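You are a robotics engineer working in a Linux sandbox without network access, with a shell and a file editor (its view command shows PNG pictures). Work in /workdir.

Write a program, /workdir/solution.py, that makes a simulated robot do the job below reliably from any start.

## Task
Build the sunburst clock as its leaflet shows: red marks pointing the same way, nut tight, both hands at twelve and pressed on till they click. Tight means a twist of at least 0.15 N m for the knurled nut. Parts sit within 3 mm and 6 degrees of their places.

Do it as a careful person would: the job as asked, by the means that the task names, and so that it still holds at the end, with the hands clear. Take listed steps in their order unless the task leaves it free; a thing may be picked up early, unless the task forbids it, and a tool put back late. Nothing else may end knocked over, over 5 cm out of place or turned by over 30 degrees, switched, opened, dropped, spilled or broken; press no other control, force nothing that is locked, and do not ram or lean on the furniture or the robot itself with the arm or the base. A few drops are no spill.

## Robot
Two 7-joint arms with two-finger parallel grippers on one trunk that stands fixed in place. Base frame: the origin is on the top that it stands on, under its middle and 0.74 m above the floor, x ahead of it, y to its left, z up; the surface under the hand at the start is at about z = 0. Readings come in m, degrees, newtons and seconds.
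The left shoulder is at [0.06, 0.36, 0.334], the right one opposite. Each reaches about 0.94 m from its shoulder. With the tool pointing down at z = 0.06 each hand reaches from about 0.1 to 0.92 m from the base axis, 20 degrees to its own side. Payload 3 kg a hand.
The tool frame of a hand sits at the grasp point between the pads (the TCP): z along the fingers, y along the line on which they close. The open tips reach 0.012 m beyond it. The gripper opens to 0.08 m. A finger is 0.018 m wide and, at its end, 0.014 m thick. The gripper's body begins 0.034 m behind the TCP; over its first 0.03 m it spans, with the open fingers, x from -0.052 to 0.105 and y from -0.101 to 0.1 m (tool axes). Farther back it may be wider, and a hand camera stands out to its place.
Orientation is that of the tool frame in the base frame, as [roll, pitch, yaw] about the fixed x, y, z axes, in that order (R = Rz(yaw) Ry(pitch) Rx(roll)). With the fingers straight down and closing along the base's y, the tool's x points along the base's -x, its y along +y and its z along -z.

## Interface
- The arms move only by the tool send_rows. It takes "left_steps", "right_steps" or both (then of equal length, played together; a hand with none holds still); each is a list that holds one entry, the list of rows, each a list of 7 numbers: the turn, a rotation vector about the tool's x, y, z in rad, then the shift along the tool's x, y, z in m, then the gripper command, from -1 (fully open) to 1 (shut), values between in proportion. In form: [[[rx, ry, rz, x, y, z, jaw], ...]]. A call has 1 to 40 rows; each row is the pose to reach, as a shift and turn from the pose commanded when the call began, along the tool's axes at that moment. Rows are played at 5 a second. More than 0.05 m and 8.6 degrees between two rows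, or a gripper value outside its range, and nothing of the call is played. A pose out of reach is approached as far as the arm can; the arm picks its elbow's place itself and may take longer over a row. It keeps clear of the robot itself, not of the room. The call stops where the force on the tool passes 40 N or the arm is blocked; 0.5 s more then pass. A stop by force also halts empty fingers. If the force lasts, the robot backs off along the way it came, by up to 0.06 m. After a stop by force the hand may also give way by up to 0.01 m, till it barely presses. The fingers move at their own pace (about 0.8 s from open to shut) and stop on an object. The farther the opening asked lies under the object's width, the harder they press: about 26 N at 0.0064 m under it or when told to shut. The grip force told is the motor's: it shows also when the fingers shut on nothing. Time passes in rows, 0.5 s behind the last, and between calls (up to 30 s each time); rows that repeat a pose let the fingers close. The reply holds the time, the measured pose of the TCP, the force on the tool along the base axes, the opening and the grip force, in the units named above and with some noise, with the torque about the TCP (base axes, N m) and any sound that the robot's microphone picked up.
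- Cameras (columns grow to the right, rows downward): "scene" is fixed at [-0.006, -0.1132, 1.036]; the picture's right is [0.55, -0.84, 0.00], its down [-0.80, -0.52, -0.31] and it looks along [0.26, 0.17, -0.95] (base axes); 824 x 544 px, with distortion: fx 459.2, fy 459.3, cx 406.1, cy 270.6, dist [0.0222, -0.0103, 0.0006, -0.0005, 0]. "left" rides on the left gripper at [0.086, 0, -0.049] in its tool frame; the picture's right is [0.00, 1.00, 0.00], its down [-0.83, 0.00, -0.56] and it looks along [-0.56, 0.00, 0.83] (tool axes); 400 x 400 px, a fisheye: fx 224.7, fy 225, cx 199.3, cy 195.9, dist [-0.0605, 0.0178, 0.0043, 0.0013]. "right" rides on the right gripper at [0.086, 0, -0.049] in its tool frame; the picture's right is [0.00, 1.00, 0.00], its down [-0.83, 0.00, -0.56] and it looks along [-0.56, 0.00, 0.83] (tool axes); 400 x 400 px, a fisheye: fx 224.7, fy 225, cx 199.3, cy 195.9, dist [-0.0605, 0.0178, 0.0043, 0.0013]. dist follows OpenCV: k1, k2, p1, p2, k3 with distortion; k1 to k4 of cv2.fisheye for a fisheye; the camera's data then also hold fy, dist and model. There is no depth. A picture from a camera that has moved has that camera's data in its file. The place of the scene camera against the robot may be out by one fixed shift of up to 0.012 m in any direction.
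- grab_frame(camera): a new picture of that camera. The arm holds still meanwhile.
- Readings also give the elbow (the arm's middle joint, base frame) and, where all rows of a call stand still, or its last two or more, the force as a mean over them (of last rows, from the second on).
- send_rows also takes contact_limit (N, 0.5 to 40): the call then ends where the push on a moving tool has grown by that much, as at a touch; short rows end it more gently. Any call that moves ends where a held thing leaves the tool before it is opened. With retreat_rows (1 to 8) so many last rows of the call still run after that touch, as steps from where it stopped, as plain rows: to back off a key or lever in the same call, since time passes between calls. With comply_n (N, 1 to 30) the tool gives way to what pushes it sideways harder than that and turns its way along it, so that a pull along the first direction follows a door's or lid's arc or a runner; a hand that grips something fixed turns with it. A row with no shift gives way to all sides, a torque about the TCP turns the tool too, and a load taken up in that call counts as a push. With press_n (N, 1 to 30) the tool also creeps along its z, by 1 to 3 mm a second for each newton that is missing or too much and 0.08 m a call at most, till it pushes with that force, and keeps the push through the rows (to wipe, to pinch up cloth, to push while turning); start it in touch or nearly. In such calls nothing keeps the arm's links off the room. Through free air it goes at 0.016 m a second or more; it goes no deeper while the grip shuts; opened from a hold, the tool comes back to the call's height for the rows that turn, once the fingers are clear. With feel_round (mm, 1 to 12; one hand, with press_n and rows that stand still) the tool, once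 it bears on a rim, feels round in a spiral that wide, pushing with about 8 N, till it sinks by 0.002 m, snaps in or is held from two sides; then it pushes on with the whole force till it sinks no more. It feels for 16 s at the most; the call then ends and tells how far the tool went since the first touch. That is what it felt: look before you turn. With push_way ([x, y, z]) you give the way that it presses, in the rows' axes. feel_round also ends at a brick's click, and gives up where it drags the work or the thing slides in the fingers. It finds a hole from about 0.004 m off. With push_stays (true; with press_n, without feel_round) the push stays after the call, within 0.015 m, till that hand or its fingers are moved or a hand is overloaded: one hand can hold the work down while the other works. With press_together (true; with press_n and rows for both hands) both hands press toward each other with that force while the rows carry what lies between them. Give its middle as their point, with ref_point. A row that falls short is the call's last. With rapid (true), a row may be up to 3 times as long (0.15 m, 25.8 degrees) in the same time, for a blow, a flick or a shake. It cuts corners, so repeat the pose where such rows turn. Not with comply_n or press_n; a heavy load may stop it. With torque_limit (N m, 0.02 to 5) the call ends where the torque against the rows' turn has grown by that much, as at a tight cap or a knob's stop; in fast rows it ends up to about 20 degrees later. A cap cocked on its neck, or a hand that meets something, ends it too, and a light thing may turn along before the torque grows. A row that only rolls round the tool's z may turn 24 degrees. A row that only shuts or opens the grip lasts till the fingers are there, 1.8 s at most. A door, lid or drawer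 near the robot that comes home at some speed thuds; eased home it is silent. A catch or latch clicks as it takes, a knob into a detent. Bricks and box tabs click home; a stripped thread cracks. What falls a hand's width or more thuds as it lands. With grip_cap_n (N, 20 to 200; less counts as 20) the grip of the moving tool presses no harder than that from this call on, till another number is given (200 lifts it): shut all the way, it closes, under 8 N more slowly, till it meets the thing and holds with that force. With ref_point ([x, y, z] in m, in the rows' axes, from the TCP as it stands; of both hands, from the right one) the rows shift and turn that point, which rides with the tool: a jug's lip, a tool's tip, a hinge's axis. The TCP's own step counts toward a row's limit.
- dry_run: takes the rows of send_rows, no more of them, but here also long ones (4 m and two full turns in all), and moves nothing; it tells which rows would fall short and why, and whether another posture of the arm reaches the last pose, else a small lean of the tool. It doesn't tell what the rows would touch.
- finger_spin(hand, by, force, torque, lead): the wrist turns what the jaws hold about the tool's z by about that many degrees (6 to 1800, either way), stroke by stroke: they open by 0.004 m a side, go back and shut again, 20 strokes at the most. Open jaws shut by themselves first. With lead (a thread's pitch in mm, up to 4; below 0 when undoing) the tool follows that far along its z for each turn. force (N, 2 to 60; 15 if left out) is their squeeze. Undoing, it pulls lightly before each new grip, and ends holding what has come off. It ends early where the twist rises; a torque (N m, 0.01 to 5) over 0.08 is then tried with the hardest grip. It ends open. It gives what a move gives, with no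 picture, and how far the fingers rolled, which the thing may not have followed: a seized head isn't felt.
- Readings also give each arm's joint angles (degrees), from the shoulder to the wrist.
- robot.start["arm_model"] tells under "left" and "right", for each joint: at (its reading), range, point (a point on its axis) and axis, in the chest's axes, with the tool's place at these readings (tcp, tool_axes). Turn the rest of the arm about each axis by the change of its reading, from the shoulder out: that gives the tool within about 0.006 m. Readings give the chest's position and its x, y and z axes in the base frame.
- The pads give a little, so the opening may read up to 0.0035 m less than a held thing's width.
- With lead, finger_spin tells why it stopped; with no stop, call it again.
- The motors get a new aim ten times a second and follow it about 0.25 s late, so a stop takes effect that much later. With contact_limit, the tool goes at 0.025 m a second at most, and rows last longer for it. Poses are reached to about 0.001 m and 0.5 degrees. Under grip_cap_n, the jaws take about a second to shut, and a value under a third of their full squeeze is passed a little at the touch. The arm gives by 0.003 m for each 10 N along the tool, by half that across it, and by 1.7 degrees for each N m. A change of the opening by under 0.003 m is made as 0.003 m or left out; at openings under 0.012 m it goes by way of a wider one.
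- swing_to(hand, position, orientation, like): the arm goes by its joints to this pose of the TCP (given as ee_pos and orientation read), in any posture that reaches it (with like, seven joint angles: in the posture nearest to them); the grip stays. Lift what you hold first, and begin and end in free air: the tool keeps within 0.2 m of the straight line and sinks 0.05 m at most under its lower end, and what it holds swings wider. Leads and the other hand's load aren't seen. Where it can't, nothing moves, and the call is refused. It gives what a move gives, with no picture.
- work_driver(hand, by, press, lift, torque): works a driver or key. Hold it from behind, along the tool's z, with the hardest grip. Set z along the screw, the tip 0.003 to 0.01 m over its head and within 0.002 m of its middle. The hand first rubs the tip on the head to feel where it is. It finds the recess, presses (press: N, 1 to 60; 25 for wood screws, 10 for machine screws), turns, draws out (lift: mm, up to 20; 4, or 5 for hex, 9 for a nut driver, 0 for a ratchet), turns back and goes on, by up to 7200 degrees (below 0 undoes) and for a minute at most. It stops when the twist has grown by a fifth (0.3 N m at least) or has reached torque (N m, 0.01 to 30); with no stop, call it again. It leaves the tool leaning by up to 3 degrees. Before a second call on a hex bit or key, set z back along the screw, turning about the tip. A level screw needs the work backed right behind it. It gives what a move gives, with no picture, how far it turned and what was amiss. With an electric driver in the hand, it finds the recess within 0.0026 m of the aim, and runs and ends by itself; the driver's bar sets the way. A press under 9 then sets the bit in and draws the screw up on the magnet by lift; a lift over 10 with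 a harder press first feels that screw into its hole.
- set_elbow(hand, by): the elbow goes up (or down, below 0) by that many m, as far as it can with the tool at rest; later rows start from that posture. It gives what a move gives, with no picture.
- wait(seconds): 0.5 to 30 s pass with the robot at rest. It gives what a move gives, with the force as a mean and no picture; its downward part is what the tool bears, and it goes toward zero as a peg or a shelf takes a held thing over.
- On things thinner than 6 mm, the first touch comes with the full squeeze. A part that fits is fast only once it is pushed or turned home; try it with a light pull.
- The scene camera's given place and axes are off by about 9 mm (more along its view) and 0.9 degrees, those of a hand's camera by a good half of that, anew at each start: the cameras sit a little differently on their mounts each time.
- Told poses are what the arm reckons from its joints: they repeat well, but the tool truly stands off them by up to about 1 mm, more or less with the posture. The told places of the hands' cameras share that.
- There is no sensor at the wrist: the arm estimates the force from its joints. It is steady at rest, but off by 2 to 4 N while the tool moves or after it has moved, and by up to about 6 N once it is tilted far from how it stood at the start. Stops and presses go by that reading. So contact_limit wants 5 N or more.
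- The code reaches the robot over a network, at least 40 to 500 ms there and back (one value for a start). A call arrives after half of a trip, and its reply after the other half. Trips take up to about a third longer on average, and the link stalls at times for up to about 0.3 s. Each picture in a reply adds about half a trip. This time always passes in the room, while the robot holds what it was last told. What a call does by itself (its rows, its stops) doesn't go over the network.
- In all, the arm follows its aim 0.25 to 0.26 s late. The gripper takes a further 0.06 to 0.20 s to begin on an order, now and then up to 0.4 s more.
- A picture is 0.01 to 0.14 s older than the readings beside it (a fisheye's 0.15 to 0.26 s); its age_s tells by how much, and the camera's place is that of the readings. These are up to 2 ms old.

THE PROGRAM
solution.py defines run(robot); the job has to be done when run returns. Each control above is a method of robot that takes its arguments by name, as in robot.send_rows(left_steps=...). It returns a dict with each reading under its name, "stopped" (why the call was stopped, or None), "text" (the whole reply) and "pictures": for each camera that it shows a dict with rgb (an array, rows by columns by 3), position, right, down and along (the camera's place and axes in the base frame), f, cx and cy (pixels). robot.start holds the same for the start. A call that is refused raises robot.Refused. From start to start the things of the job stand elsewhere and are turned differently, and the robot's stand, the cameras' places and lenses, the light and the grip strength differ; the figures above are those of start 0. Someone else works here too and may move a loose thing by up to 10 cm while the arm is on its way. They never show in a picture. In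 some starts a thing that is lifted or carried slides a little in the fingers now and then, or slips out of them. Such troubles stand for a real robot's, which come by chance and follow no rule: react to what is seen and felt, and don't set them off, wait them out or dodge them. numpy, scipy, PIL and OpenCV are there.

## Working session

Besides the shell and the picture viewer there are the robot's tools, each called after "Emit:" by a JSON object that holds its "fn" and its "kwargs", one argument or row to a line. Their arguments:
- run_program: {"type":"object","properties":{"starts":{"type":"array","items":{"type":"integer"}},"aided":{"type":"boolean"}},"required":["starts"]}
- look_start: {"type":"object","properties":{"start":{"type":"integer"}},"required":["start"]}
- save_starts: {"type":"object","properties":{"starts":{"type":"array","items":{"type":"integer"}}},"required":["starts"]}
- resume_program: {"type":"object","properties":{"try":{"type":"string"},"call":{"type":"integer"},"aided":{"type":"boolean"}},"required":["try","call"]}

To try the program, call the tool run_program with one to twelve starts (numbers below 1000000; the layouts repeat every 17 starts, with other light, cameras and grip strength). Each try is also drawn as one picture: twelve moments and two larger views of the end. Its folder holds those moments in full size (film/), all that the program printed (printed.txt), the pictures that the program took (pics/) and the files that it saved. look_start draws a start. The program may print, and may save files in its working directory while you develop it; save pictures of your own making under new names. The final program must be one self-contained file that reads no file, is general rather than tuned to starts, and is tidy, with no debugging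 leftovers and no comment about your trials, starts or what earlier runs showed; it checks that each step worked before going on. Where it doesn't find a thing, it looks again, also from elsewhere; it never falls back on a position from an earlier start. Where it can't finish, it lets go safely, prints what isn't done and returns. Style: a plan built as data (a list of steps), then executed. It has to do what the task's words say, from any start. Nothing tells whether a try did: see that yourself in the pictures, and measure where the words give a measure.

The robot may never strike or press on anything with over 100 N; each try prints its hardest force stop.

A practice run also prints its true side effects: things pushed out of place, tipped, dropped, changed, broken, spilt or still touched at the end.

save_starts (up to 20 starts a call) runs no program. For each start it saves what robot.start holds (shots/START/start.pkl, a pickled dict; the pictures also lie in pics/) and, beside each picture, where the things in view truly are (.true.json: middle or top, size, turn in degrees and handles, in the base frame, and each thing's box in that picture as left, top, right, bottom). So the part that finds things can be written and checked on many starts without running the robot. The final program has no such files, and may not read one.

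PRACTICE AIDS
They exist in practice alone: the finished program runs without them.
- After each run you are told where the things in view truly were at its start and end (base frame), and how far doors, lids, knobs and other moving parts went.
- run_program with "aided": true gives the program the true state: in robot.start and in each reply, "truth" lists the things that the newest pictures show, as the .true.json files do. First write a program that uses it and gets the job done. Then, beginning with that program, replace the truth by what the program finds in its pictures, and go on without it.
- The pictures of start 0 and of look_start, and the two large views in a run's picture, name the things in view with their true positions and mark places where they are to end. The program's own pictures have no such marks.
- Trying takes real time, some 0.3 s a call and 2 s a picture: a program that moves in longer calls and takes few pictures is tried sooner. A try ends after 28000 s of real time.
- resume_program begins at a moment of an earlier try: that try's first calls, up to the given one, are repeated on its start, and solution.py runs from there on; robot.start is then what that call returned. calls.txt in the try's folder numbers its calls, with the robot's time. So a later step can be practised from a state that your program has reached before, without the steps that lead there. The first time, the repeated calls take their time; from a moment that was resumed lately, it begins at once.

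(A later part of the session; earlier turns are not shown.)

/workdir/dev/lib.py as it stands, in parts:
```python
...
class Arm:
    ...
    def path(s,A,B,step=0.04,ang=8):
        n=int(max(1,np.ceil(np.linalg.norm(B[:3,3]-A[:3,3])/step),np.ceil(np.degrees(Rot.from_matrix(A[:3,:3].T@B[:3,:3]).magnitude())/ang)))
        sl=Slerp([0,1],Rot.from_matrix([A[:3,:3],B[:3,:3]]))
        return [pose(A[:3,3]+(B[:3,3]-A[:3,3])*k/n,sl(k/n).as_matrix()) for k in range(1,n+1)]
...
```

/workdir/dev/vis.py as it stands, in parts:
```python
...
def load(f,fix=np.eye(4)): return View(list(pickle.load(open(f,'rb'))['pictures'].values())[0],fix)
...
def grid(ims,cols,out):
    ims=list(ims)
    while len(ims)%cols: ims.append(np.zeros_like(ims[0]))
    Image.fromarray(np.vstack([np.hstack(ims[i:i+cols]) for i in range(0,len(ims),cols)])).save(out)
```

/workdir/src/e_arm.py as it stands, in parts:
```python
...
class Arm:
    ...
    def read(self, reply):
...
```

```bash
cd /workdir; cat dev/lib.py dev/vis.py dev/cal1.py
```

```text
import numpy as np, cv2, pickle, os, time
from scipy.spatial.transform import Rotation as Rot, Slerp
np.set_printoptions(precision=4, suppress=True, linewidth=200)
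def pose(p,R):
    T=np.eye(4); T[:3,:3]=R; T[:3,3]=p; return T
def rz(d): return Rot.from_euler('z',d,degrees=True).as_matrix()
def ry(d): return Rot.from_euler('y',d,degrees=True).as_matrix()
def rx(d): return Rot.from_euler('x',d,degrees=True).as_matrix()
DOWN=np.diag([-1.,1,-1])
def down(yaw=0,tilt=0): return rz(yaw)@DOWN@ry(tilt)
def meas(r,h): return pose(r[h+'_ee_pos'],Rot.from_euler('xyz',r[h+'_orientation'],degrees=True).as_matrix())
class Arm:
    def __init__(s,robot,h):
        s.r=robot; s.h=h; s.last=robot.start; s.cmd=meas(robot.start,h); s.jaw=1-2*robot.start[h+'_finger_gap']/0.08
        s.jaw=float(np.clip(s.jaw,-1,1))
        if robot.start[h+'_grip_force']>3: s.jaw=1.
    def rows(s,Ts,jaws=None,**kw):
        inv=np.linalg.inv(s.cmd); rows=[]
        for i,T in enumerate(Ts):
            D=inv@T
            rows.append([*map(float,Rot.from_matrix(D[:3,:3]).as_rotvec()),*map(float,D[:3,3]),float(s.jaw if jaws is None else jaws[i])])
        r=s.r.send_rows(**{s.h+'_steps':[rows]},**kw)
        s.last=r; s.jaw=rows[-1][6]
        s.cmd=Ts[-1] if not r['stopped'] and 'press_n' not in kw else meas(r,s.h)
        return r
    def path(s,A,B,step=0.04,ang=8):
        n=int(max(1,np.ceil(np.linalg.norm(B[:3,3]-A[:3,3])/step),np.ceil(np.degrees(Rot.from_matrix(A[:3,:3].T@B[:3,:3]).magnitude())/ang)))
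        sl=Slerp([0,1],Rot.from_matrix([A[:3,:3],B[:3,:3]]))
        return [pose(A[:3,3]+(B[:3,3]-A[:3,3])*k/n,sl(k/n).as_matrix()) for k in range(1,n+1)]
    def go(s,*Bs,step=0.04,ang=8,hold=0,**kw):
        P=[];A=s.cmd
        for B in Bs: P+=s.path(A,B,step,ang); A=B
        P+=[P[-1]]*hold
        for i in range(0,len(P),40):
            r=s.rows(P[i:i+40],**kw)
            if r['stopped']: print('STOP',r['text']); break
        return r
    def grip(s,gap,n=2,**kw):
        return s.rows([s.cmd]*n,[1-2*gap/0.08]*n,**kw)
    def snap(s,name):
        r=s.r.grab_frame(camera=s.h)
        pickle.dump(r,open(name+'.pkl','wb'))
        return r
CAMP=np.array([0.086,0,-0.049])
def tool_for_cam(cp,R): return pose(np.array(cp)-R@CAMP,R)
CAMA=np.array([-0.5626,0,0.8267])
def view(target,dist,yaw,tilt,off=0):
    R=down(yaw,tilt); a=R@ry(off)@CAMA
    return tool_for_cam(np.array(target)-a*dist,R)
import sys; sys.path.insert(0,'/workdir/dev')
from lib import *
from PIL import Image
from scipy.optimize import least_squares
def se3(x): return pose(x[:3],Rot.from_rotvec(x[3:6]).as_matrix())
class View:
    def __init__(s,p,fix=np.eye(4)):
        s.p=p; s.rgb=p['rgb']; R=np.stack([p['right'],p['down'],p['along']],1)
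        u,_,vt=np.linalg.svd(R); s.told=pose(p['position'],u@vt); s.fix=fix
        s.img=cv2.GaussianBlur(s.rgb.astype(np.float32),(0,0),0.6)
    @property
    def T(s): return s.told@s.fix
    def proj(s,P,T=None):
        T=s.T if T is None else T
        Q=(np.asarray(P)-T[:3,3])@T[:3,:3]; p=s.p; k=p['dist']
        r=np.hypot(Q[...,0],Q[...,1])+1e-12; th=np.arctan2(r,Q[...,2]); t2=th*th
        g=th*(1+t2*(k[0]+t2*(k[1]+t2*(k[2]+t2*k[3]))))/r
        return np.stack([p['cx']+p['f']*g*Q[...,0],p['cy']+p['fy']*g*Q[...,1]],-1)
    def ray(s,uv,T=None):
        T=s.T if T is None else T; p=s.p; k=p['dist']; uv=np.asarray(uv,float)
        x=(uv[...,0]-p['cx'])/p['f']; y=(uv[...,1]-p['cy'])/p['fy']; rd=np.hypot(x,y)+1e-12; th=rd.copy()
        for _ in range(8):
            t2=th*th; th=rd/(1+t2*(k[0]+t2*(k[1]+t2*(k[2]+t2*k[3]))))
        return np.stack([np.sin(th)*x/rd,np.sin(th)*y/rd,np.cos(th)],-1)@T[:3,:3].T
    def hit(s,uv,z):
        d=s.ray(uv); c=s.T[:3,3]; return c+d*((z-c[2])/d[...,2])[...,None]
    def sample(s,uv,img=None):
        uv=np.asarray(uv,np.float32); return cv2.remap(s.img if img is None else img,uv[...,0],uv[...,1],cv2.INTER_CUBIC)
    def plane(s,O,ex,ey,w,h,res):
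        a=(np.arange(w)-w/2+.5)*res; b=(np.arange(h)-h/2+.5)*res
        P=np.array(O)+a[None,:,None]*np.array(ex)+b[:,None,None]*np.array(ey)
        return np.clip(s.sample(s.proj(P),s.rgb.astype(np.float32)),0,255).astype(np.uint8)
def load(f,fix=np.eye(4)): return View(list(pickle.load(open(f,'rb'))['pictures'].values())[0],fix)
def edges(v,P,D,L,thr=4):
    uv=v.proj(P); t=v.proj(P+D*1e-4)-uv; t/=np.linalg.norm(t,axis=1,keepdims=True)+1e-12
    n=np.stack([-t[:,1],t[:,0]],1); o=np.arange(-L-1,L+1.01,0.25)
    pr=sum(v.sample(uv[:,None]+n[:,None]*o[None,:,None]+t[:,None]*k) for k in(-1,0,1))/3
    g=np.linalg.norm(pr[:,4:]-pr[:,:-4],axis=2); oo=o[2:-2]
    i=np.argmax(g[:,1:-1]*np.exp(-.5*(oo[1:-1]/L)**2)*((g[:,1:-1]>=g[:,2:])&(g[:,1:-1]>=g[:,:-2])),1)+1; r=np.arange(len(i))
    a,b,c=g[r,i-1],g[r,i],g[r,i+1]; d=oo[i]+.25*np.clip(.5*(a-c)/np.minimum(a-2*b+c,-1e-6),-1,1)
    ok=(b>thr)&(b>=a)&(b>=c)&(np.hypot(uv[:,0]-200,uv[:,1]-200)<215)&(uv.min(1)>4)&(uv.max(1)<395)
    return uv+n*d[:,None],n,ok
def circle(r,z,a0=0,a1=360,n=72,c=(0,0)):
    a=np.radians(np.linspace(a0,a1,n,endpoint=False)+(a1-a0)/n/2)
    return np.stack([c[0]+r*np.cos(a),c[1]+r*np.sin(a),z+0*a],1),np.stack([-np.sin(a),np.cos(a),0*a],1)
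def seg(A,B,n=8,m=.12):
    A=np.array(A,float);B=np.array(B,float); t=np.linspace(m,1-m,n)[:,None]; return A+(B-A)*t,np.tile((B-A)/np.linalg.norm(B-A),(n,1))
def sphere(c,r,cam,n=12):
    a=c-cam; a/=np.linalg.norm(a); u=np.cross(a,[0.1,0.2,1]); u/=np.linalg.norm(u); w=np.cross(a,u); t=np.linspace(0,2*np.pi,n,endpoint=False)[:,None]
    return c+r*(u*np.cos(t)+w*np.sin(t)), -u*np.sin(t)+w*np.cos(t)
def cat(L): return np.vstack([l[0] for l in L]),np.vstack([l[1] for l in L])
def draw(v,Ps,s=3,crop=None):
    im=cv2.resize(v.rgb,None,fx=s,fy=s,interpolation=cv2.INTER_CUBIC)
    for P,col in Ps:
        for u in (v.proj(P) if P.shape[1]==3 else P): cv2.circle(im,tuple(np.round((u+.5)*s-.5).astype(int)),1,col,-1)
    return im
def grid(ims,cols,out):
    ims=list(ims)
    while len(ims)%cols: ims.append(np.zeros_like(ims[0]))
    Image.fromarray(np.vstack([np.hstack(ims[i:i+cols]) for i in range(0,len(ims),cols)])).save(out)
from vis import *
import re
mode=sys.argv[1]; pre=sys.argv[2]
N=13 if pre=='back' else 6
V=[load(f'runs/003_start8/{pre}{k}.pkl') for k in range(N)]
MOUNT=pose([0.086,0,-0.049],np.array([[0,1,0],[-0.8267,0,-0.5626],[-0.5626,0,0.8267]]).T)
if mode=='tcp':
  for l in open('runs/003_start8/printed.txt'):
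    m=re.match(pre+r' (\d+) \[.*?\] (\[.*?\]) (\[.*?\])',l)
    if m:
        v=V[int(m[1])]; R=v.told[:3,:3]@MOUNT[:3,:3].T
        v.told=pose(eval(m[2]),R)@MOUNT
names='x y yaw zd rd zr ri ro rb zb br tip tw tx zt'.split()
x0=np.r_[np.zeros(6),0.3477,0.007,np.radians(-1),.018,.058,.018,.090,.100,.130,.016,.006,.142,.031,.098,.018]
def model(x,v):
    g=dict(zip(names,x[6:])); B=pose([g['x'],g['y'],0],rz(np.degrees(g['yaw']))); cam=(np.linalg.inv(B)@v.told[:,3])[:3]
    L=[]
    for r,z,sg in[(g['rd'],g['zd'],1),(g['ro'],g['zr'],1),(g['ri'],g['zr'],-1)]:
        P,D=circle(r,z,n=120); P0,_=circle(abs(r),0,n=120)
        nrm=np.c_[D[:,1],-D[:,0],0*D[:,0]]*sg
        g0=dict(zip(names,x0[6:])); c0=rz(-np.degrees(g0['yaw']))@(v.told[:3,3]-[g0['x'],g0['y'],0])
        rr={1:0}.get(0,None) or (g0['rd'] if r==g['rd'] else g0['ro'] if sg>0 else g0['ri'])
        k=((c0-circle(rr,0,n=120)[0])*nrm).sum(1)<0
        L.append((P[k],D[k]))
    for a in range(30,360,60): L.append(sphere(rz(a)@[g['rb'],0,g['zb']],g['br'],cam))
    for sg in(1,-1): L.append(seg([g['tip'],0,g['zt']],[0.1,sg*g['tw'],g['zt']],12))
    P,D=cat(L); return P@B[:3,:3].T+B[:3,3],D@B[:3,:3].T
x=x0.copy()
for it,L in enumerate([14,12,10,8,6,4,3,2,2,2]):
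    obs=[]
    for v in V:
        v.fix=se3(x); P,D=model(x,v); obs.append(edges(v,P,D,L))
    def res(y):
        out=[]
        for v,(e,n,ok) in zip(V,obs):
            out.append(((v.proj(model(y,v)[0],v.told@se3(y))-e)*n).sum(1)[ok])
        return np.concatenate(out+[(y-x0)*np.r_[[20]*6,1,1,1,[3000 if it<4 or pre!="back" else 30]*12]])
    s=least_squares(res,x,loss='cauchy',f_scale=max(.3,L/5),x_scale=1e-3,max_nfev=15); x=s.x
    r=res(x); print(L,len(r),np.median(abs(r)))
print('fix mm',x[:3]*1e3,'deg',np.degrees(x[3:6])); print({k:round(v*1e3,2) for k,v in zip(names,x[6:])})
for v,(e,n,ok) in zip(V,obs):
    v.fix=se3(x)
    def r1(d):
        y=x.copy(); y[6:9]+=d[:3]; y[[9,11,15,20]]+=d[3]; return ((v.proj(model(y,v)[0])-e)*n).sum(1)[ok]
    s=least_squares(r1,np.zeros(4),loss='cauchy',f_scale=.3,x_scale=1e-3)
    print(ok.sum(),round(np.median(abs(r1(np.zeros(4)))),3),round(np.median(abs(s.fun)),3),s.x*1e3)
np.save(f'dev/cal_{pre}_{mode}.npy',x)
grid([draw(V[k],[(model(x,V[k])[0],(0,255,0))],2) for k in [0,2]],2,'dev/v.png')
```

Emit:
{"fn": "run_program", "kwargs": {
  "starts": [2,3,4,5,7,8,11,13,14,15],
  "aided": true
}}

```text
start 2: the program ran to its end; ended at 109 s after 83 calls; force stops 0; side effects: none; picture: runs/006_start2/film.png
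truly, at the start (base frame, m): clock back middle [0.297, 0.061, 0.028], turned -180.0 degrees; long brown ray middle [0.263, 0.316, 0.014], turned 90.0 degrees; long brown ray middle [0.356, 0.318, 0.014], turned 92.0 degrees; long brown ray middle [0.449, 0.321, 0.014], turned 94.0 degrees; short teal ray middle [0.309, 0.303, 0.014], turned 90.0 degrees; short teal ray middle [0.403, 0.305, 0.014], turned 92.0 degrees; short teal ray middle [0.497, 0.308, 0.014], turned 94.0 degrees; clock dial middle [0.482, -0.256, 0.007], turned -32.0 degrees; knurled nut middle [0.448, -0.119, 0.005], turned 104.0 degrees; short hour hand middle [0.268, -0.18, 0.005], turned -62.0 degrees; long minute hand middle [0.27, -0.303, 0.005], turned 158.0 degrees; clock leaflet middle [0.674, -0.01, 0.133], turned -90.0 degrees; ray rest middle [0.377, 0.31, 0.005], turned -88.0 degrees; medium tree tier middle [0.445, 0.585, 0.031], turned -108.0 degrees; star middle [0.29, 0.45, 0.035], turned -90.0 degrees; yellow peg light middle [0.309, 0.497, 0.025], turned -150.0 degrees
truly, at the end (base frame, m): clock back middle [0.297, 0.061, 0.028], turned -180.0 degrees; long brown ray middle [0.263, 0.316, 0.014], turned 90.0 degrees; long brown ray middle [0.356, 0.318, 0.014], turned 92.0 degrees; long brown ray middle [0.449, 0.321, 0.014], turned 94.0 degrees; short teal ray middle [0.309, 0.303, 0.014], turned 90.0 degrees; short teal ray middle [0.403, 0.305, 0.014], turned 92.0 degrees; short teal ray middle [0.497, 0.308, 0.014], turned 94.0 degrees; clock dial middle [0.482, -0.256, 0.007], turned -32.0 degrees; knurled nut middle [0.448, -0.119, 0.005], turned 104.0 degrees; short hour hand middle [0.268, -0.18, 0.005], turned -62.0 degrees; long minute hand middle [0.27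, -0.303, 0.005], turned 158.0 degrees; yellow peg light middle [0.309, 0.605, 0.025], turned 90.0 degrees; red peg light middle [0.271, 0.605, 0.025], turned 90.0 degrees; tree base middle [0.335, 0.75, 0.026], turned -90.0 degrees; yellow peg light middle [0.309, 0.569, 0.025], turned 130.0 degrees; red peg light middle [0.271, 0.569, 0.025], turned 130.0 degrees

start 3: the program ran to its end; ended at 99 s after 85 calls; force stops 0; side effects: none; picture: runs/006_start3/film.png
truly, at the start (base frame, m): clock back middle [0.239, 0.095, 0.028], turned -7.0 degrees; long brown ray middle [0.244, 0.328, 0.014], turned 101.0 degrees; long brown ray middle [0.335, 0.348, 0.014], turned 103.0 degrees; long brown ray middle [0.426, 0.369, 0.014], turned 105.0 degrees; short teal ray middle [0.292, 0.324, 0.014], turned 101.0 degrees; short teal ray middle [0.384, 0.345, 0.014], turned 103.0 degrees; short teal ray middle [0.476, 0.365, 0.014], turned 105.0 degrees; clock dial middle [0.401, -0.168, 0.007], turned 105.0 degrees; knurled nut middle [0.172, -0.1, 0.005], turned -136.0 degrees; short hour hand middle [0.267, -0.169, 0.005], turned -173.0 degrees; long minute hand middle [0.311, -0.267, 0.005], turned -97.0 degrees; star middle [0.29, 0.5, 0.035], turned -90.0 degrees; clock leaflet middle [0.674, 0.04, 0.133], turned -90.0 degrees; yellow peg light middle [0.309, 0.547, 0.025], turned -150.0 degrees; ray rest middle [0.357, 0.344, 0.005], turned -77.0 degrees; red peg light middle [0.271, 0.547, 0.025], turned -150.0 degrees
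truly, at the end (base frame, m): clock back middle [0.239, 0.095, 0.028], turned -7.0 degrees; long brown ray middle [0.244, 0.328, 0.014], turned 101.0 degrees; long brown ray middle [0.335, 0.348, 0.014], turned 103.0 degrees; long brown ray middle [0.426, 0.369, 0.014], turned 105.0 degrees; short teal ray middle [0.292, 0.324, 0.014], turned 101.0 degrees; short teal ray middle [0.384, 0.345, 0.014], turned 103.0 degrees; short teal ray middle [0.476, 0.365, 0.014], turned 105.0 degrees; clock dial middle [0.401, -0.168, 0.007], turned 105.0 degrees; knurled nut middle [0.172, -0.1, 0.005], turned -136.0 degrees; short hour hand middle [0.267, -0.169, 0.005], turned -173.0 degrees; long minute hand middle [0.311, -0.267, 0.005], turned -97.0 degrees; yellow peg light middle [0.309, 0.655, 0.025], turned 90.0 degrees; red peg light middle [0.271, 0.655, 0.025], turned 90.0 degrees; yellow peg light middle [0.309, 0.619, 0.025], turned 130.0 degrees; red peg light middle [0.271, 0.619, 0.025], turned 130.0 degrees; yellow peg light middle [0.309, 0.583, 0.025], turned 170.0 degrees

start 4: the program ran to its end; ended at 98 s after 81 calls; force stops 0; side effects: none; picture: runs/006_start4/film.png
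truly, at the start (base frame, m): clock back middle [0.301, -0.004, 0.028], turned 174.0 degrees; long brown ray middle [0.239, 0.26, 0.014], turned 79.0 degrees; long brown ray middle [0.331, 0.246, 0.014], turned 81.0 degrees; long brown ray middle [0.423, 0.232, 0.014], turned 83.0 degrees; short teal ray middle [0.282, 0.239, 0.014], turned 79.0 degrees; short teal ray middle [0.375, 0.225, 0.014], turned 81.0 degrees; short teal ray middle [0.468, 0.211, 0.014], turned 83.0 degrees; clock dial middle [0.382, -0.277, 0.007], turned -78.0 degrees; knurled nut middle [0.09, -0.115, 0.005], turned 69.0 degrees; short hour hand middle [0.033, -0.252, 0.005], turned 112.0 degrees; long minute hand middle [0.271, -0.383, 0.005], turned -70.0 degrees; clock leaflet middle [0.568, -0.084, 0.133], turned -90.0 degrees; ray rest middle [0.35, 0.234, 0.005], turned -99.0 degrees; medium tree tier middle [0.345, 0.535, 0.031], turned -108.0 degrees; star middle [0.19, 0.4, 0.035], turned -90.0 degrees; yellow peg light middle [0.209, 0.447, 0.025], turned -150.0 degrees
truly, at the end (base frame, m): clock back middle [0.301, -0.004, 0.028], turned 174.0 degrees; long brown ray middle [0.239, 0.26, 0.014], turned 79.0 degrees; long brown ray middle [0.331, 0.246, 0.014], turned 81.0 degrees; long brown ray middle [0.423, 0.232, 0.014], turned 83.0 degrees; short teal ray middle [0.282, 0.239, 0.014], turned 79.0 degrees; short teal ray middle [0.375, 0.225, 0.014], turned 81.0 degrees; short teal ray middle [0.468, 0.211, 0.014], turned 83.0 degrees; clock dial middle [0.382, -0.277, 0.007], turned -78.0 degrees; knurled nut middle [0.09, -0.115, 0.005], turned 69.0 degrees; short hour hand middle [0.033, -0.252, 0.005], turned 112.0 degrees; long minute hand middle [0.271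, -0.383, 0.005], turned -70.0 degrees; tree leaflet middle [0.574, 0.68, 0.133], turned -90.0 degrees; tree base middle [0.235, 0.7, 0.026], turned -90.0 degrees; small tree tier middle [0.39, 0.81, 0.03], turned -70.0 degrees; medium tree tier middle [0.345, 0.535, 0.031], turned -108.0 degrees; yellow peg light middle [0.209, 0.555, 0.025], turned 90.0 degrees
short hour hand the right arm cannot stand there

start 5: the program ran to its end; ended at 114 s after 92 calls; force stops 0; side effects: none; picture: runs/006_start5/film.png
truly, at the start (base frame, m): clock back middle [0.304, 0.062, 0.028], turned -107.0 degrees; long brown ray middle [0.205, 0.352, 0.014], turned 80.0 degrees; long brown ray middle [0.298, 0.339, 0.014], turned 82.0 degrees; long brown ray middle [0.39, 0.326, 0.014], turned 84.0 degrees; short teal ray middle [0.249, 0.332, 0.014], turned 80.0 degrees; short teal ray middle [0.342, 0.319, 0.014], turned 82.0 degrees; short teal ray middle [0.435, 0.306, 0.014], turned 84.0 degrees; clock dial middle [0.444, -0.258, 0.007], turned -133.0 degrees; knurled nut middle [0.312, -0.175, 0.005], turned -1.0 degrees; short hour hand middle [0.307, -0.236, 0.005], turned 68.0 degrees; long minute hand middle [0.235, -0.258, 0.005], turned -110.0 degrees; clock leaflet middle [0.66, 0.082, 0.133], turned -91.0 degrees; medium tree tier middle [0.445, 0.635, 0.031], turned -108.0 degrees; ray rest middle [0.317, 0.328, 0.005], turned -98.0 degrees; star middle [0.29, 0.5, 0.035], turned -90.0 degrees; yellow peg light middle [0.309, 0.547, 0.025], turned -150.0 degrees
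truly, at the end (base frame, m): clock back middle [0.304, 0.062, 0.028], turned -107.0 degrees; long brown ray middle [0.205, 0.352, 0.014], turned 80.0 degrees; long brown ray middle [0.298, 0.339, 0.014], turned 82.0 degrees; long brown ray middle [0.39, 0.326, 0.014], turned 84.0 degrees; short teal ray middle [0.249, 0.332, 0.014], turned 80.0 degrees; short teal ray middle [0.342, 0.319, 0.014], turned 82.0 degrees; short teal ray middle [0.435, 0.306, 0.014], turned 84.0 degrees; clock dial middle [0.444, -0.258, 0.007], turned -133.0 degrees; knurled nut middle [0.312, -0.175, 0.005], turned -1.0 degrees; short hour hand middle [0.307, -0.236, 0.005], turned 68.0 degrees; long minute hand middle [0.235, -0.258, 0.005], turned -110.0 degrees; yellow peg light middle [0.309, 0.655, 0.025], turned 90.0 degrees; red peg light middle [0.271, 0.655, 0.025], turned 90.0 degrees; yellow peg light middle [0.309, 0.619, 0.025], turned 130.0 degrees; red peg light middle [0.271, 0.619, 0.025], turned 130.0 degrees; yellow peg light middle [0.309, 0.583, 0.025], turned 170.0 degrees

start 7: the program ran to its end; ended at 113 s after 90 calls; force stops 0; side effects: none; picture: runs/006_start7/film.png
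truly, at the start (base frame, m): clock back middle [0.386, -0.025, 0.028], turned -87.0 degrees; long brown ray middle [0.324, 0.226, 0.014], turned 104.0 degrees; long brown ray middle [0.414, 0.252, 0.014], turned 106.0 degrees; long brown ray middle [0.504, 0.278, 0.014], turned 108.0 degrees; short teal ray middle [0.372, 0.226, 0.014], turned 104.0 degrees; short teal ray middle [0.463, 0.252, 0.014], turned 106.0 degrees; short teal ray middle [0.553, 0.278, 0.014], turned 108.0 degrees; clock dial middle [0.281, -0.414, 0.007], turned -122.0 degrees; knurled nut middle [0.212, -0.057, 0.005], turned 163.0 degrees; short hour hand middle [0.152, -0.151, 0.005], turned 2.0 degrees; long minute hand middle [0.315, -0.24, 0.005], turned 7.0 degrees; clock leaflet middle [0.655, -0.076, 0.133], turned -91.0 degrees; ray rest middle [0.436, 0.249, 0.005], turned -74.0 degrees; star middle [0.29, 0.4, 0.035], turned -90.0 degrees; yellow peg light middle [0.309, 0.447, 0.025], turned -150.0 degrees; red peg light middle [0.271, 0.447, 0.025], turned -150.0 degrees
truly, at the end (base frame, m): clock back middle [0.386, -0.025, 0.028], turned -87.0 degrees; long brown ray middle [0.324, 0.226, 0.014], turned 104.0 degrees; long brown ray middle [0.414, 0.252, 0.014], turned 106.0 degrees; long brown ray middle [0.504, 0.278, 0.014], turned 108.0 degrees; short teal ray middle [0.372, 0.226, 0.014], turned 104.0 degrees; short teal ray middle [0.463, 0.252, 0.014], turned 106.0 degrees; short teal ray middle [0.553, 0.278, 0.014], turned 108.0 degrees; clock dial middle [0.347, -0.403, 0.007], turned -121.0 degrees; knurled nut middle [0.212, -0.057, 0.005], turned 163.0 degrees; short hour hand middle [0.152, -0.151, 0.005], turned 2.0 degrees; long minute hand middle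 [0.315, -0.24, 0.005], turned 7.0 degrees; tree base middle [0.335, 0.7, 0.026], turned -90.0 degrees; yellow peg light middle [0.309, 0.555, 0.025], turned 90.0 degrees; red peg light middle [0.271, 0.555, 0.025], turned 90.0 degrees; yellow peg light middle [0.309, 0.519, 0.025], turned 130.0 degrees; red peg light middle [0.271, 0.519, 0.025], turned 130.0 degrees

start 8: the program ran to its end; ended at 105 s after 80 calls; force stops 0; side effects: none; picture: runs/006_start8/film.png
truly, at the start (base frame, m): clock back middle [0.358, 0.007, 0.028], turned -91.0 degrees; long brown ray middle [0.337, 0.254, 0.014], turned 86.0 degrees; long brown ray middle [0.43, 0.25, 0.014], turned 88.0 degrees; long brown ray middle [0.524, 0.247, 0.014], turned 90.0 degrees; short teal ray middle [0.383, 0.238, 0.014], turned 86.0 degrees; short teal ray middle [0.477, 0.235, 0.014], turned 88.0 degrees; short teal ray middle [0.571, 0.231, 0.014], turned 90.0 degrees; clock dial middle [0.466, -0.262, 0.007], turned -31.0 degrees; knurled nut middle [0.188, -0.175, 0.005], turned 163.0 degrees; short hour hand middle [0.271, -0.18, 0.005], turned 144.0 degrees; long minute hand middle [0.383, -0.433, 0.005], turned 177.0 degrees; clock leaflet middle [0.667, -0.062, 0.133], turned -92.0 degrees; ray rest middle [0.451, 0.241, 0.005], turned -92.0 degrees; medium tree tier middle [0.445, 0.535, 0.031], turned -108.0 degrees; star middle [0.29, 0.4, 0.035], turned -90.0 degrees; yellow peg light middle [0.309, 0.447, 0.025], turned -150.0 degrees
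truly, at the end (base frame, m): clock back middle [0.358, 0.007, 0.028], turned -91.0 degrees; long brown ray middle [0.337, 0.254, 0.014], turned 86.0 degrees; long brown ray middle [0.43, 0.25, 0.014], turned 88.0 degrees; long brown ray middle [0.524, 0.247, 0.014], turned 90.0 degrees; short teal ray middle [0.383, 0.238, 0.014], turned 86.0 degrees; short teal ray middle [0.477, 0.235, 0.014], turned 88.0 degrees; short teal ray middle [0.571, 0.231, 0.014], turned 90.0 degrees; clock dial middle [0.466, -0.262, 0.007], turned -31.0 degrees; knurled nut middle [0.188, -0.175, 0.005], turned 163.0 degrees; short hour hand middle [0.271, -0.18, 0.005], turned 144.0 degrees; long minute hand middle [0.383, -0.433, 0.005], turned 177.0 degrees; tree base middle [0.335, 0.7, 0.026], turned -90.0 degrees; yellow peg light middle [0.309, 0.555, 0.025], turned 90.0 degrees; red peg light middle [0.271, 0.555, 0.025], turned 90.0 degrees; yellow peg light middle [0.309, 0.519, 0.025], turned 130.0 degrees; red peg light middle [0.271, 0.519, 0.025], turned 130.0 degrees

start 11: the program ran to its end; ended at 117 s after 79 calls; force stops 0; side effects: none; picture: runs/006_start11/film.png
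truly, at the start (base frame, m): clock back middle [0.312, 0.036, 0.028], turned -174.0 degrees; long brown ray middle [0.304, 0.265, 0.014], turned 102.0 degrees; long brown ray middle [0.395, 0.289, 0.014], turned 104.0 degrees; long brown ray middle [0.485, 0.312, 0.014], turned 106.0 degrees; short teal ray middle [0.353, 0.263, 0.014], turned 102.0 degrees; short teal ray middle [0.444, 0.287, 0.014], turned 104.0 degrees; short teal ray middle [0.535, 0.31, 0.014], turned 106.0 degrees; clock dial middle [0.383, -0.248, 0.007], turned -18.0 degrees; knurled nut middle [0.099, -0.117, 0.005], turned -45.0 degrees; short hour hand middle [0.165, -0.274, 0.005], turned 170.0 degrees; long minute hand middle [0.16, -0.194, 0.005], turned -39.0 degrees; clock leaflet middle [0.619, -0.035, 0.133], turned -90.0 degrees; ray rest middle [0.417, 0.285, 0.005], turned -76.0 degrees; medium tree tier middle [0.395, 0.585, 0.031], turned -108.0 degrees; star middle [0.24, 0.45, 0.035], turned -90.0 degrees; yellow peg light middle [0.259, 0.497, 0.025], turned -150.0 degrees
truly, at the end (base frame, m): clock back middle [0.312, 0.036, 0.028], turned -174.0 degrees; long brown ray middle [0.304, 0.265, 0.014], turned 102.0 degrees; long brown ray middle [0.395, 0.289, 0.014], turned 104.0 degrees; long brown ray middle [0.485, 0.312, 0.014], turned 106.0 degrees; short teal ray middle [0.353, 0.263, 0.014], turned 102.0 degrees; short teal ray middle [0.444, 0.287, 0.014], turned 104.0 degrees; short teal ray middle [0.535, 0.31, 0.014], turned 106.0 degrees; clock dial middle [0.383, -0.248, 0.007], turned -18.0 degrees; knurled nut middle [0.099, -0.117, 0.005], turned -45.0 degrees; short hour hand middle [0.165, -0.274, 0.005], turned 170.0 degrees; long minute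 hand middle [0.16, -0.194, 0.005], turned -39.0 degrees; yellow peg light middle [0.259, 0.605, 0.025], turned 90.0 degrees; tree base middle [0.285, 0.75, 0.026], turned -90.0 degrees; yellow peg light middle [0.259, 0.569, 0.025], turned 130.0 degrees; red peg light middle [0.221, 0.605, 0.025], turned 90.0 degrees; medium tree tier middle [0.395, 0.585, 0.031], turned -108.0 degrees
short hour hand the right arm cannot stand there
long minute hand the right arm refused a swing (it found no way there; nothing moved)

start 13: the program ran to its end; ended at 122 s after 92 calls; force stops 0; side effects: none; picture: runs/006_start13/film.png
truly, at the start (base frame, m): clock back middle [0.406, 0.002, 0.028], turned 93.0 degrees; long brown ray middle [0.271, 0.239, 0.014], turned 101.0 degrees; long brown ray middle [0.362, 0.261, 0.014], turned 103.0 degrees; long brown ray middle [0.453, 0.283, 0.014], turned 105.0 degrees; short teal ray middle [0.319, 0.236, 0.014], turned 101.0 degrees; short teal ray middle [0.411, 0.258, 0.014], turned 103.0 degrees; short teal ray middle [0.502, 0.28, 0.014], turned 105.0 degrees; clock dial middle [0.476, -0.233, 0.007], turned -105.0 degrees; knurled nut middle [0.283, -0.179, 0.005], turned 76.0 degrees; short hour hand middle [0.333, -0.204, 0.005], turned 32.0 degrees; long minute hand middle [0.273, -0.346, 0.005], turned 67.0 degrees; clock leaflet middle [0.666, -0.12, 0.133], turned -91.0 degrees; ray rest middle [0.384, 0.257, 0.005], turned -77.0 degrees; medium tree tier middle [0.445, 0.535, 0.031], turned -108.0 degrees; star middle [0.29, 0.4, 0.035], turned -90.0 degrees; yellow peg light middle [0.309, 0.447, 0.025], turned -150.0 degrees
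truly, at the end (base frame, m): clock back middle [0.406, 0.002, 0.028], turned 93.0 degrees; long brown ray middle [0.271, 0.239, 0.014], turned 101.0 degrees; long brown ray middle [0.362, 0.261, 0.014], turned 103.0 degrees; long brown ray middle [0.453, 0.283, 0.014], turned 105.0 degrees; short teal ray middle [0.319, 0.236, 0.014], turned 101.0 degrees; short teal ray middle [0.411, 0.258, 0.014], turned 103.0 degrees; short teal ray middle [0.502, 0.28, 0.014], turned 105.0 degrees; clock dial middle [0.476, -0.233, 0.007], turned -105.0 degrees; knurled nut middle [0.283, -0.179, 0.005], turned 76.0 degrees; short hour hand middle [0.333, -0.204, 0.005], turned 32.0 degrees; long minute hand middle [0.273, -0.346, 0.005], turned 67.0 degrees; tree base middle [0.335, 0.7, 0.026], turned -90.0 degrees; yellow peg light middle [0.309, 0.555, 0.025], turned 90.0 degrees; red peg light middle [0.271, 0.555, 0.025], turned 90.0 degrees; yellow peg light middle [0.309, 0.519, 0.025], turned 130.0 degrees; red peg light middle [0.271, 0.519, 0.025], turned 130.0 degrees

start 14: the program ran to its end; ended at 95 s after 84 calls; force stops 0; side effects: none; picture: runs/006_start14/film.png
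truly, at the start (base frame, m): clock back middle [0.225, -0.009, 0.028], turned 9.0 degrees; long brown ray middle [0.277, 0.269, 0.014], turned 71.0 degrees; long brown ray middle [0.366, 0.242, 0.014], turned 73.0 degrees; long brown ray middle [0.456, 0.215, 0.014], turned 75.0 degrees; short teal ray middle [0.317, 0.242, 0.014], turned 71.0 degrees; short teal ray middle [0.407, 0.215, 0.014], turned 73.0 degrees; short teal ray middle [0.497, 0.188, 0.014], turned 75.0 degrees; clock dial middle [0.248, -0.307, 0.007], turned 171.0 degrees; knurled nut middle [0.215, -0.204, 0.005], turned -140.0 degrees; short hour hand middle [0.348, -0.213, 0.005], turned -104.0 degrees; long minute hand middle [0.447, -0.245, 0.005], turned 2.0 degrees; clock leaflet middle [0.631, -0.183, 0.133], turned -81.0 degrees; ray rest middle [0.384, 0.227, 0.005], turned -107.0 degrees; star middle [0.29, 0.4, 0.035], turned -90.0 degrees; medium tree tier middle [0.445, 0.535, 0.031], turned -108.0 degrees; yellow peg light middle [0.309, 0.447, 0.025], turned -150.0 degrees
truly, at the end (base frame, m): clock back middle [0.295, -0.022, 0.028], turned 15.0 degrees; long brown ray middle [0.277, 0.269, 0.014], turned 71.0 degrees; long brown ray middle [0.366, 0.242, 0.014], turned 73.0 degrees; long brown ray middle [0.456, 0.215, 0.014], turned 75.0 degrees; short teal ray middle [0.317, 0.242, 0.014], turned 71.0 degrees; short teal ray middle [0.407, 0.215, 0.014], turned 73.0 degrees; short teal ray middle [0.497, 0.188, 0.014], turned 75.0 degrees; clock dial middle [0.248, -0.307, 0.007], turned 171.0 degrees; knurled nut middle [0.215, -0.204, 0.005], turned -140.0 degrees; short hour hand middle [0.348, -0.213, 0.005], turned -104.0 degrees; long minute hand middle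 [0.447, -0.245, 0.005], turned 2.0 degrees; tree base middle [0.335, 0.7, 0.026], turned -90.0 degrees; yellow peg light middle [0.309, 0.555, 0.025], turned 90.0 degrees; red peg light middle [0.271, 0.555, 0.025], turned 90.0 degrees; yellow peg light middle [0.309, 0.519, 0.025], turned 130.0 degrees; red peg light middle [0.271, 0.519, 0.025], turned 130.0 degrees

start 15: the program ran to its end; ended at 104 s after 90 calls; force stops 0; side effects: none; picture: runs/006_start15/film.png
truly, at the start (base frame, m): clock back middle [0.33, 0.055, 0.028], turned 174.0 degrees; long brown ray middle [0.193, 0.315, 0.014], turned 96.0 degrees; long brown ray middle [0.285, 0.327, 0.014], turned 98.0 degrees; long brown ray middle [0.378, 0.34, 0.014], turned 100.0 degrees; short teal ray middle [0.241, 0.307, 0.014], turned 96.0 degrees; short teal ray middle [0.334, 0.32, 0.014], turned 98.0 degrees; short teal ray middle [0.427, 0.333, 0.014], turned 100.0 degrees; clock dial middle [0.425, -0.268, 0.007], turned -25.0 degrees; knurled nut middle [0.301, -0.209, 0.005], turned 67.0 degrees; short hour hand middle [0.314, -0.276, 0.005], turned -144.0 degrees; long minute hand middle [0.255, -0.335, 0.005], turned 35.0 degrees; clock leaflet middle [0.619, -0.051, 0.133], turned -90.0 degrees; ray rest middle [0.307, 0.321, 0.005], turned -82.0 degrees; star middle [0.24, 0.45, 0.035], turned -90.0 degrees; yellow peg light middle [0.259, 0.497, 0.025], turned -150.0 degrees; medium tree tier middle [0.395, 0.585, 0.031], turned -108.0 degrees
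truly, at the end (base frame, m): clock back middle [0.33, 0.055, 0.028], turned 174.0 degrees; long brown ray middle [0.193, 0.315, 0.014], turned 96.0 degrees; long brown ray middle [0.285, 0.327, 0.014], turned 98.0 degrees; long brown ray middle [0.378, 0.34, 0.014], turned 100.0 degrees; short teal ray middle [0.241, 0.307, 0.014], turned 96.0 degrees; short teal ray middle [0.334, 0.32, 0.014], turned 98.0 degrees; short teal ray middle [0.427, 0.333, 0.014], turned 100.0 degrees; clock dial middle [0.425, -0.268, 0.007], turned -25.0 degrees; knurled nut middle [0.301, -0.209, 0.005], turned 67.0 degrees; short hour hand middle [0.314, -0.276, 0.005], turned -144.0 degrees; yellow peg light middle [0.259, 0.605, 0.025], turned 90.0 degrees; tree base middle [0.285, 0.75, 0.026], turned -90.0 degrees; yellow peg light middle [0.259, 0.569, 0.025], turned 130.0 degrees; red peg light middle [0.221, 0.605, 0.025], turned 90.0 degrees; medium tree tier middle [0.395, 0.585, 0.031], turned -108.0 degrees; red peg light middle [0.221, 0.569, 0.025], turned 130.0 degrees
```

```bash
cd /workdir; cat > dev/sh1.py <<'E'
from vis import *
d=pickle.load(open(sys.argv[1],'rb'))
ims=[]
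for s in d['shots']:
    im=s['pic']['rgb'].copy(); cv2.putText(im,s['side'][0]+' '+s['tag'],(5,15),0,.5,(255,0,255),1); ims.append(im)
grid(ims[:12],4,'dev/v.png'); grid(ims[12:],4,'dev/v2.png')
for t in d['truth']: print(t)
E
cd dev; python sh1.py ../runs/005_start0/data.pkl 2>&1 | tail -3; cd ..; python -c "
import sys; sys.path.insert(0,'dev'); sys.argv=['x','runs/005_start0/data.pkl']; exec(open('dev/sh1.py').read())" | cut -c1-260
```

```text
    fp = builtins.open(filename, "w+b")
FileNotFoundError: [Errno 2] No such file or directory: 'dev/v.png'
{'name': 'clock back', 'centre': [0.25, -0.027, 0.028], 'size': [0.278, 0.263, 0.056], 'yaw': 96.0, 'tilt': 0, 'foot_top_z': [0.0, 0.056]}
{'name': 'long brown ray', 'centre': [0.166, 0.268, 0.014], 'size': [0.132, 0.027, 0.008], 'yaw': 89.0, 'tilt': 0, 'foot_top_z': [0.01, 0.018]}
{'name': 'long brown ray', 'centre': [0.26, 0.27, 0.014], 'size': [0.132, 0.027, 0.008], 'yaw': 91.0, 'tilt': 0, 'foot_top_z': [0.01, 0.018]}
{'name': 'long brown ray', 'centre': [0.353, 0.272, 0.014], 'size': [0.132, 0.027, 0.008], 'yaw': 93.0, 'tilt': 0, 'foot_top_z': [0.01, 0.018]}
{'name': 'short teal ray', 'centre': [0.213, 0.255, 0.014], 'size': [0.104, 0.027, 0.008], 'yaw': 89.0, 'tilt': 0, 'foot_top_z': [0.01, 0.018]}
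{'name': 'short teal ray', 'centre': [0.307, 0.257, 0.014], 'size': [0.104, 0.027, 0.008], 'yaw': 91.0, 'tilt': 0, 'foot_top_z': [0.01, 0.018]}
{'name': 'short teal ray', 'centre': [0.401, 0.26, 0.014], 'size': [0.104, 0.027, 0.008], 'yaw': 93.0, 'tilt': 0, 'foot_top_z': [0.01, 0.018]}
{'name': 'clock dial', 'centre': [0.284, -0.364, 0.007], 'size': [0.114, 0.114, 0.013], 'yaw': 48.0, 'tilt': 0, 'foot_top_z': [0.0, 0.013]}
{'name': 'knurled nut', 'centre': [0.221, -0.244, 0.005], 'size': [0.026, 0.026, 0.009], 'yaw': 174.0, 'tilt': 0, 'foot_top_z': [0.0, 0.009]}
{'name': 'short hour hand', 'centre': [0.002, -0.122, 0.005], 'size': [0.012, 0.04, 0.009], 'yaw': 16.0, 'tilt': 0, 'foot_top_z': [0.0, 0.009]}
{'name': 'long minute hand', 'centre': [0.052, -0.217, 0.005], 'size': [0.012, 0.055, 0.009], 'yaw': -55.0, 'tilt': 0, 'foot_top_z': [0.0, 0.009]}
{'name': 'clock leaflet', 'centre': [0.518, -0.062, 0.133], 'size': [0.42, 0.193, 0.265], 'yaw': -88.0, 'tilt': 0, 'foot_top_z': [0.0, 0.265]}
{'name': 'medium tree tier', 'centre': [0.345, 0.535, 0.031], 'size': [0.126, 0.126, 0.061], 'yaw': -108.0, 'tilt': 0, 'foot_top_z': [0.0, 0.061]}
{'name': 'ray rest', 'centre': [0.281, 0.262, 0.005], 'size': [0.06, 0.28, 0.01], 'yaw': -89.0, 'tilt': 0, 'foot_top_z': [0.0, 0.01]}
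{'name': 'tree leaflet', 'centre': [0.574, 0.68, 0.133], 'size': [0.42, 0.193, 0.265], 'yaw': -90.0, 'tilt': 0, 'foot_top_z': [0.0, 0.265]}
{'name': 'star', 'centre': [0.19, 0.4, 0.035], 'size': [0.044, 0.014, 0.057], 'yaw': -90.0, 'tilt': 0, 'foot_top_z': [0.006, 0.063]}
{'name': 'tree base', 'centre': [0.235, 0.7, 0.026], 'size': [0.131, 0.131, 0.051], 'yaw': -90.0, 'tilt': 0, 'foot_top_z': [0.0, 0.051]}
{'name': 'small tree tier', 'centre': [0.39, 0.81, 0.03], 'size': [0.074, 0.074, 0.06], 'yaw': -70.0, 'tilt': 0, 'foot_top_z': [0.0, 0.06]}
{'name': 'yellow peg light', 'centre': [0.209, 0.483, 0.025], 'size': [0.012, 0.012, 0.038], 'yaw': 170.0, 'tilt': 0, 'foot_top_z': [0.006, 0.044]}
{'name': 'red peg light', 'centre': [0.171, 0.447, 0.025], 'size': [0.012, 0.012, 0.038], 'yaw': -150.0, 'tilt': 0, 'foot_top_z': [0.006, 0.044]}
```

View /workdir/dev/v.png

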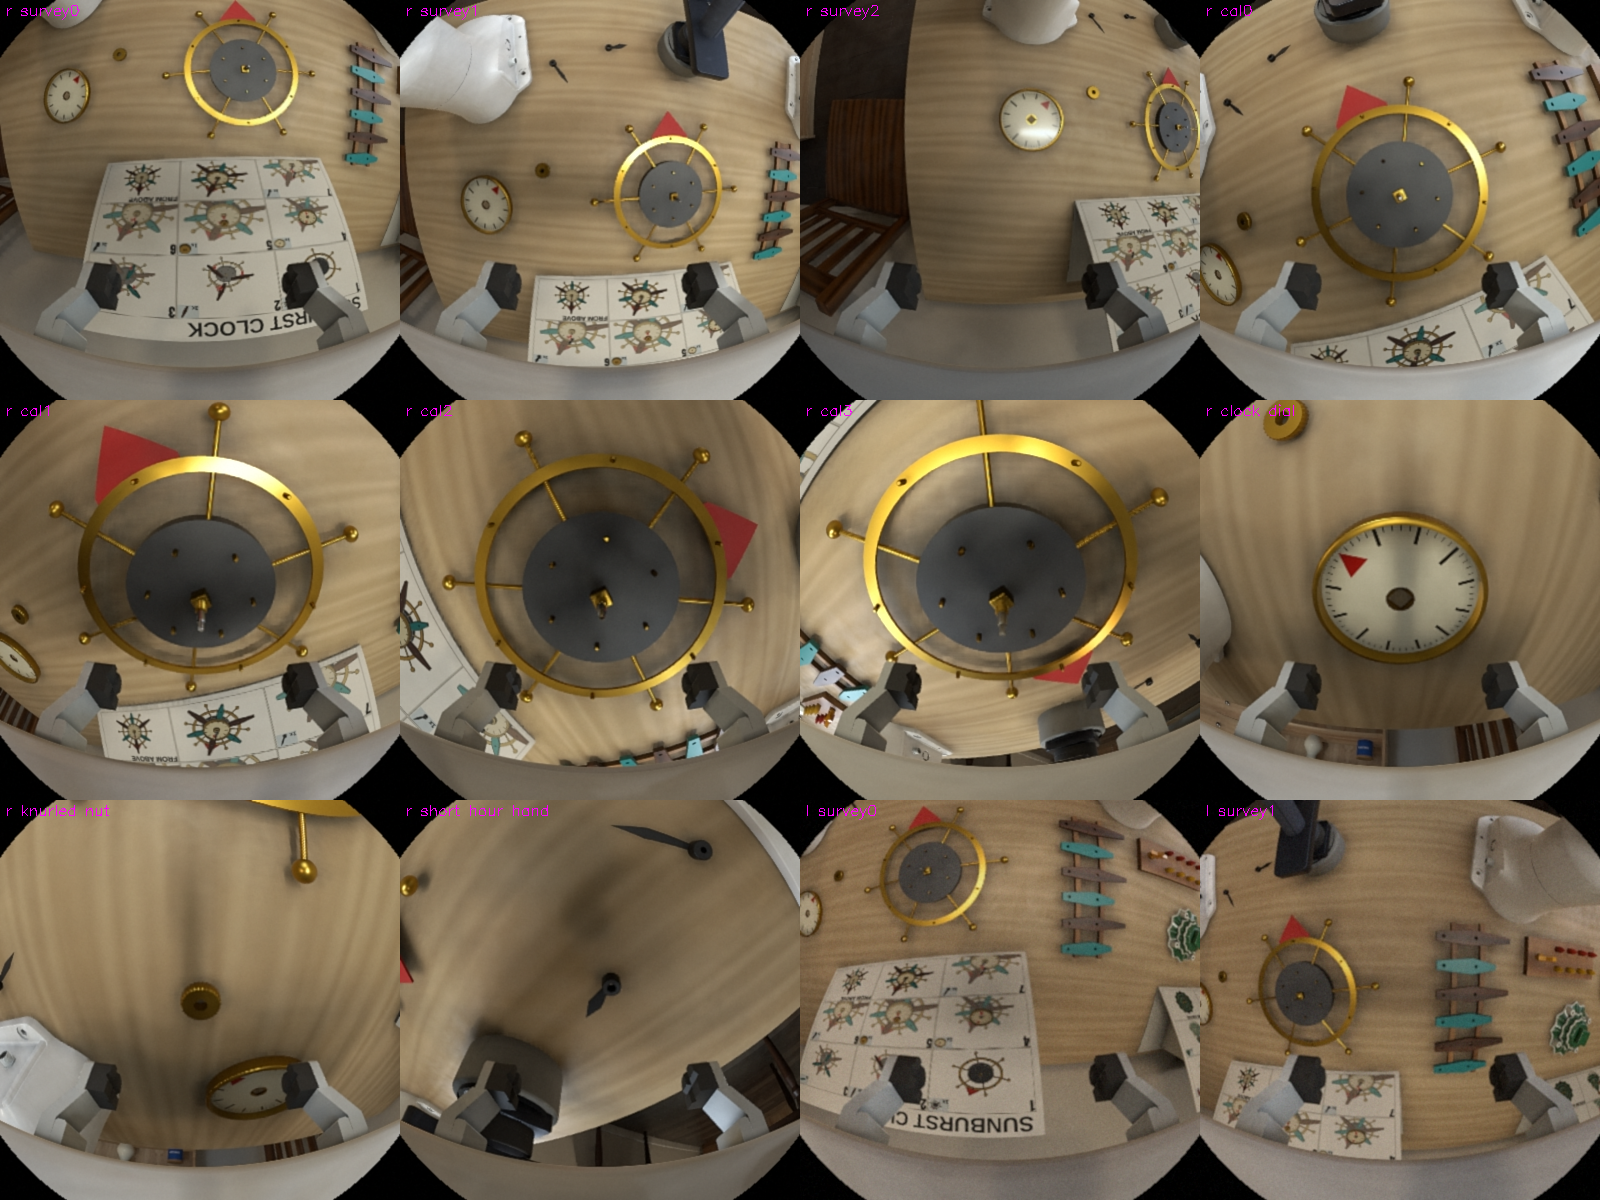

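View /workdir/dev/v2.png

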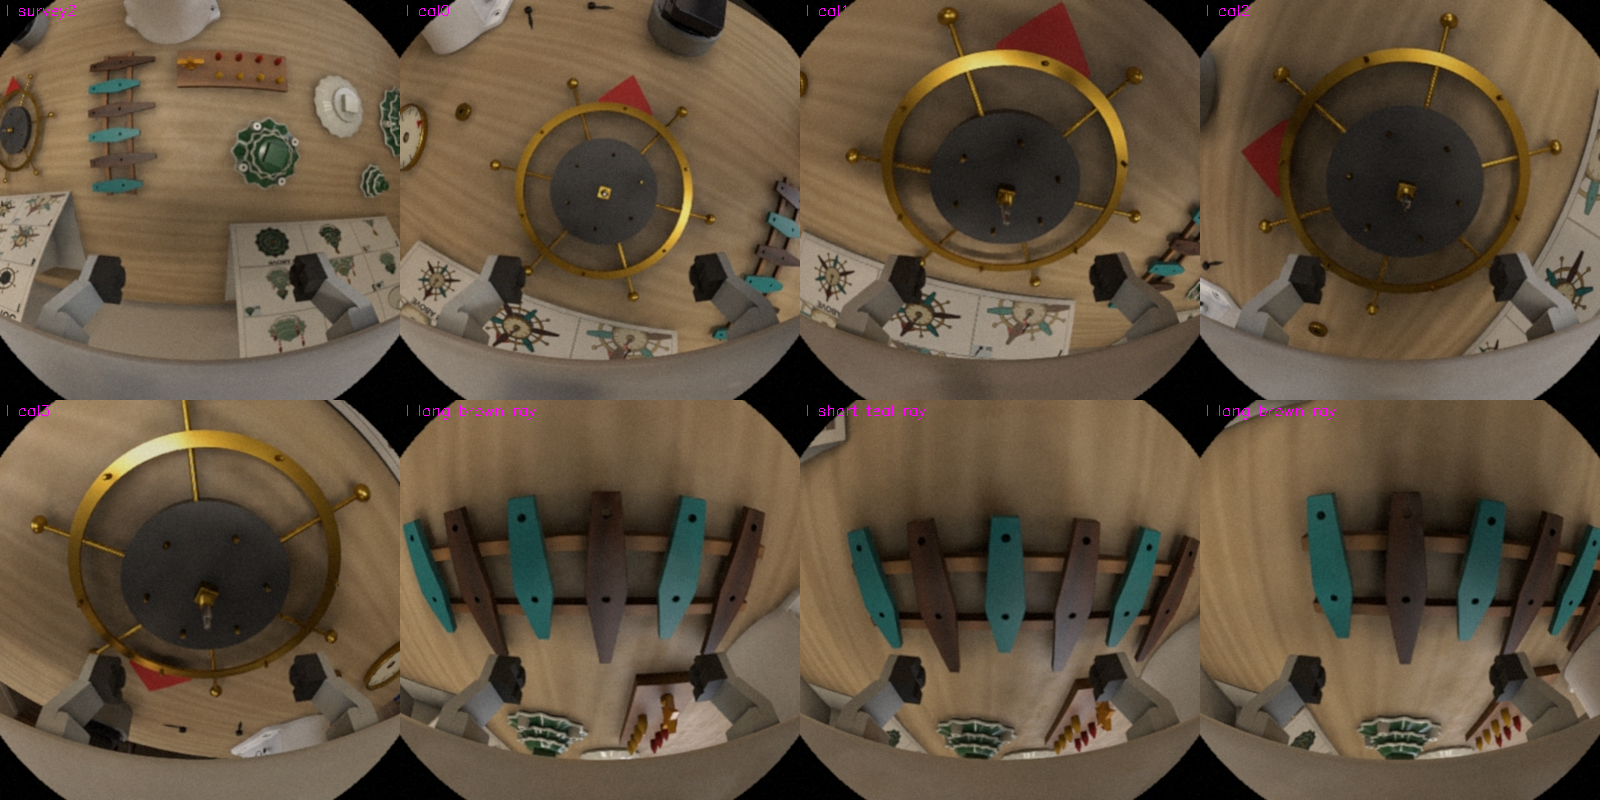

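```bash
cd /workdir; cat > dev/data.py <<'E'
import pickle,glob,re
def datasets():
    out={}
    for f in glob.glob('/workdir/runs/*/data.pkl'):
        out[int(re.search(r'start(\d+)',f)[1])]=f
    return dict(sorted(out.items()))
def get(k): return pickle.load(open(datasets()[k],'rb'))
E
python - <<'E'
import sys; sys.path.insert(0,'dev')
from vis import *; from data import *
A=[];B=[]
for k in datasets():
    d=get(k)
    for s in d['shots']:
        if s['tag']=='survey1':
            im=s['pic']['rgb'].copy(); cv2.putText(im,f"{k}",(5,15),0,.5,(255,0,255),1); (A if s['side']=='right' else B).append(im)
grid(A,4,'dev/v.png'); grid(B,4,'dev/v2.png')
E
```

```text
(no output)
```

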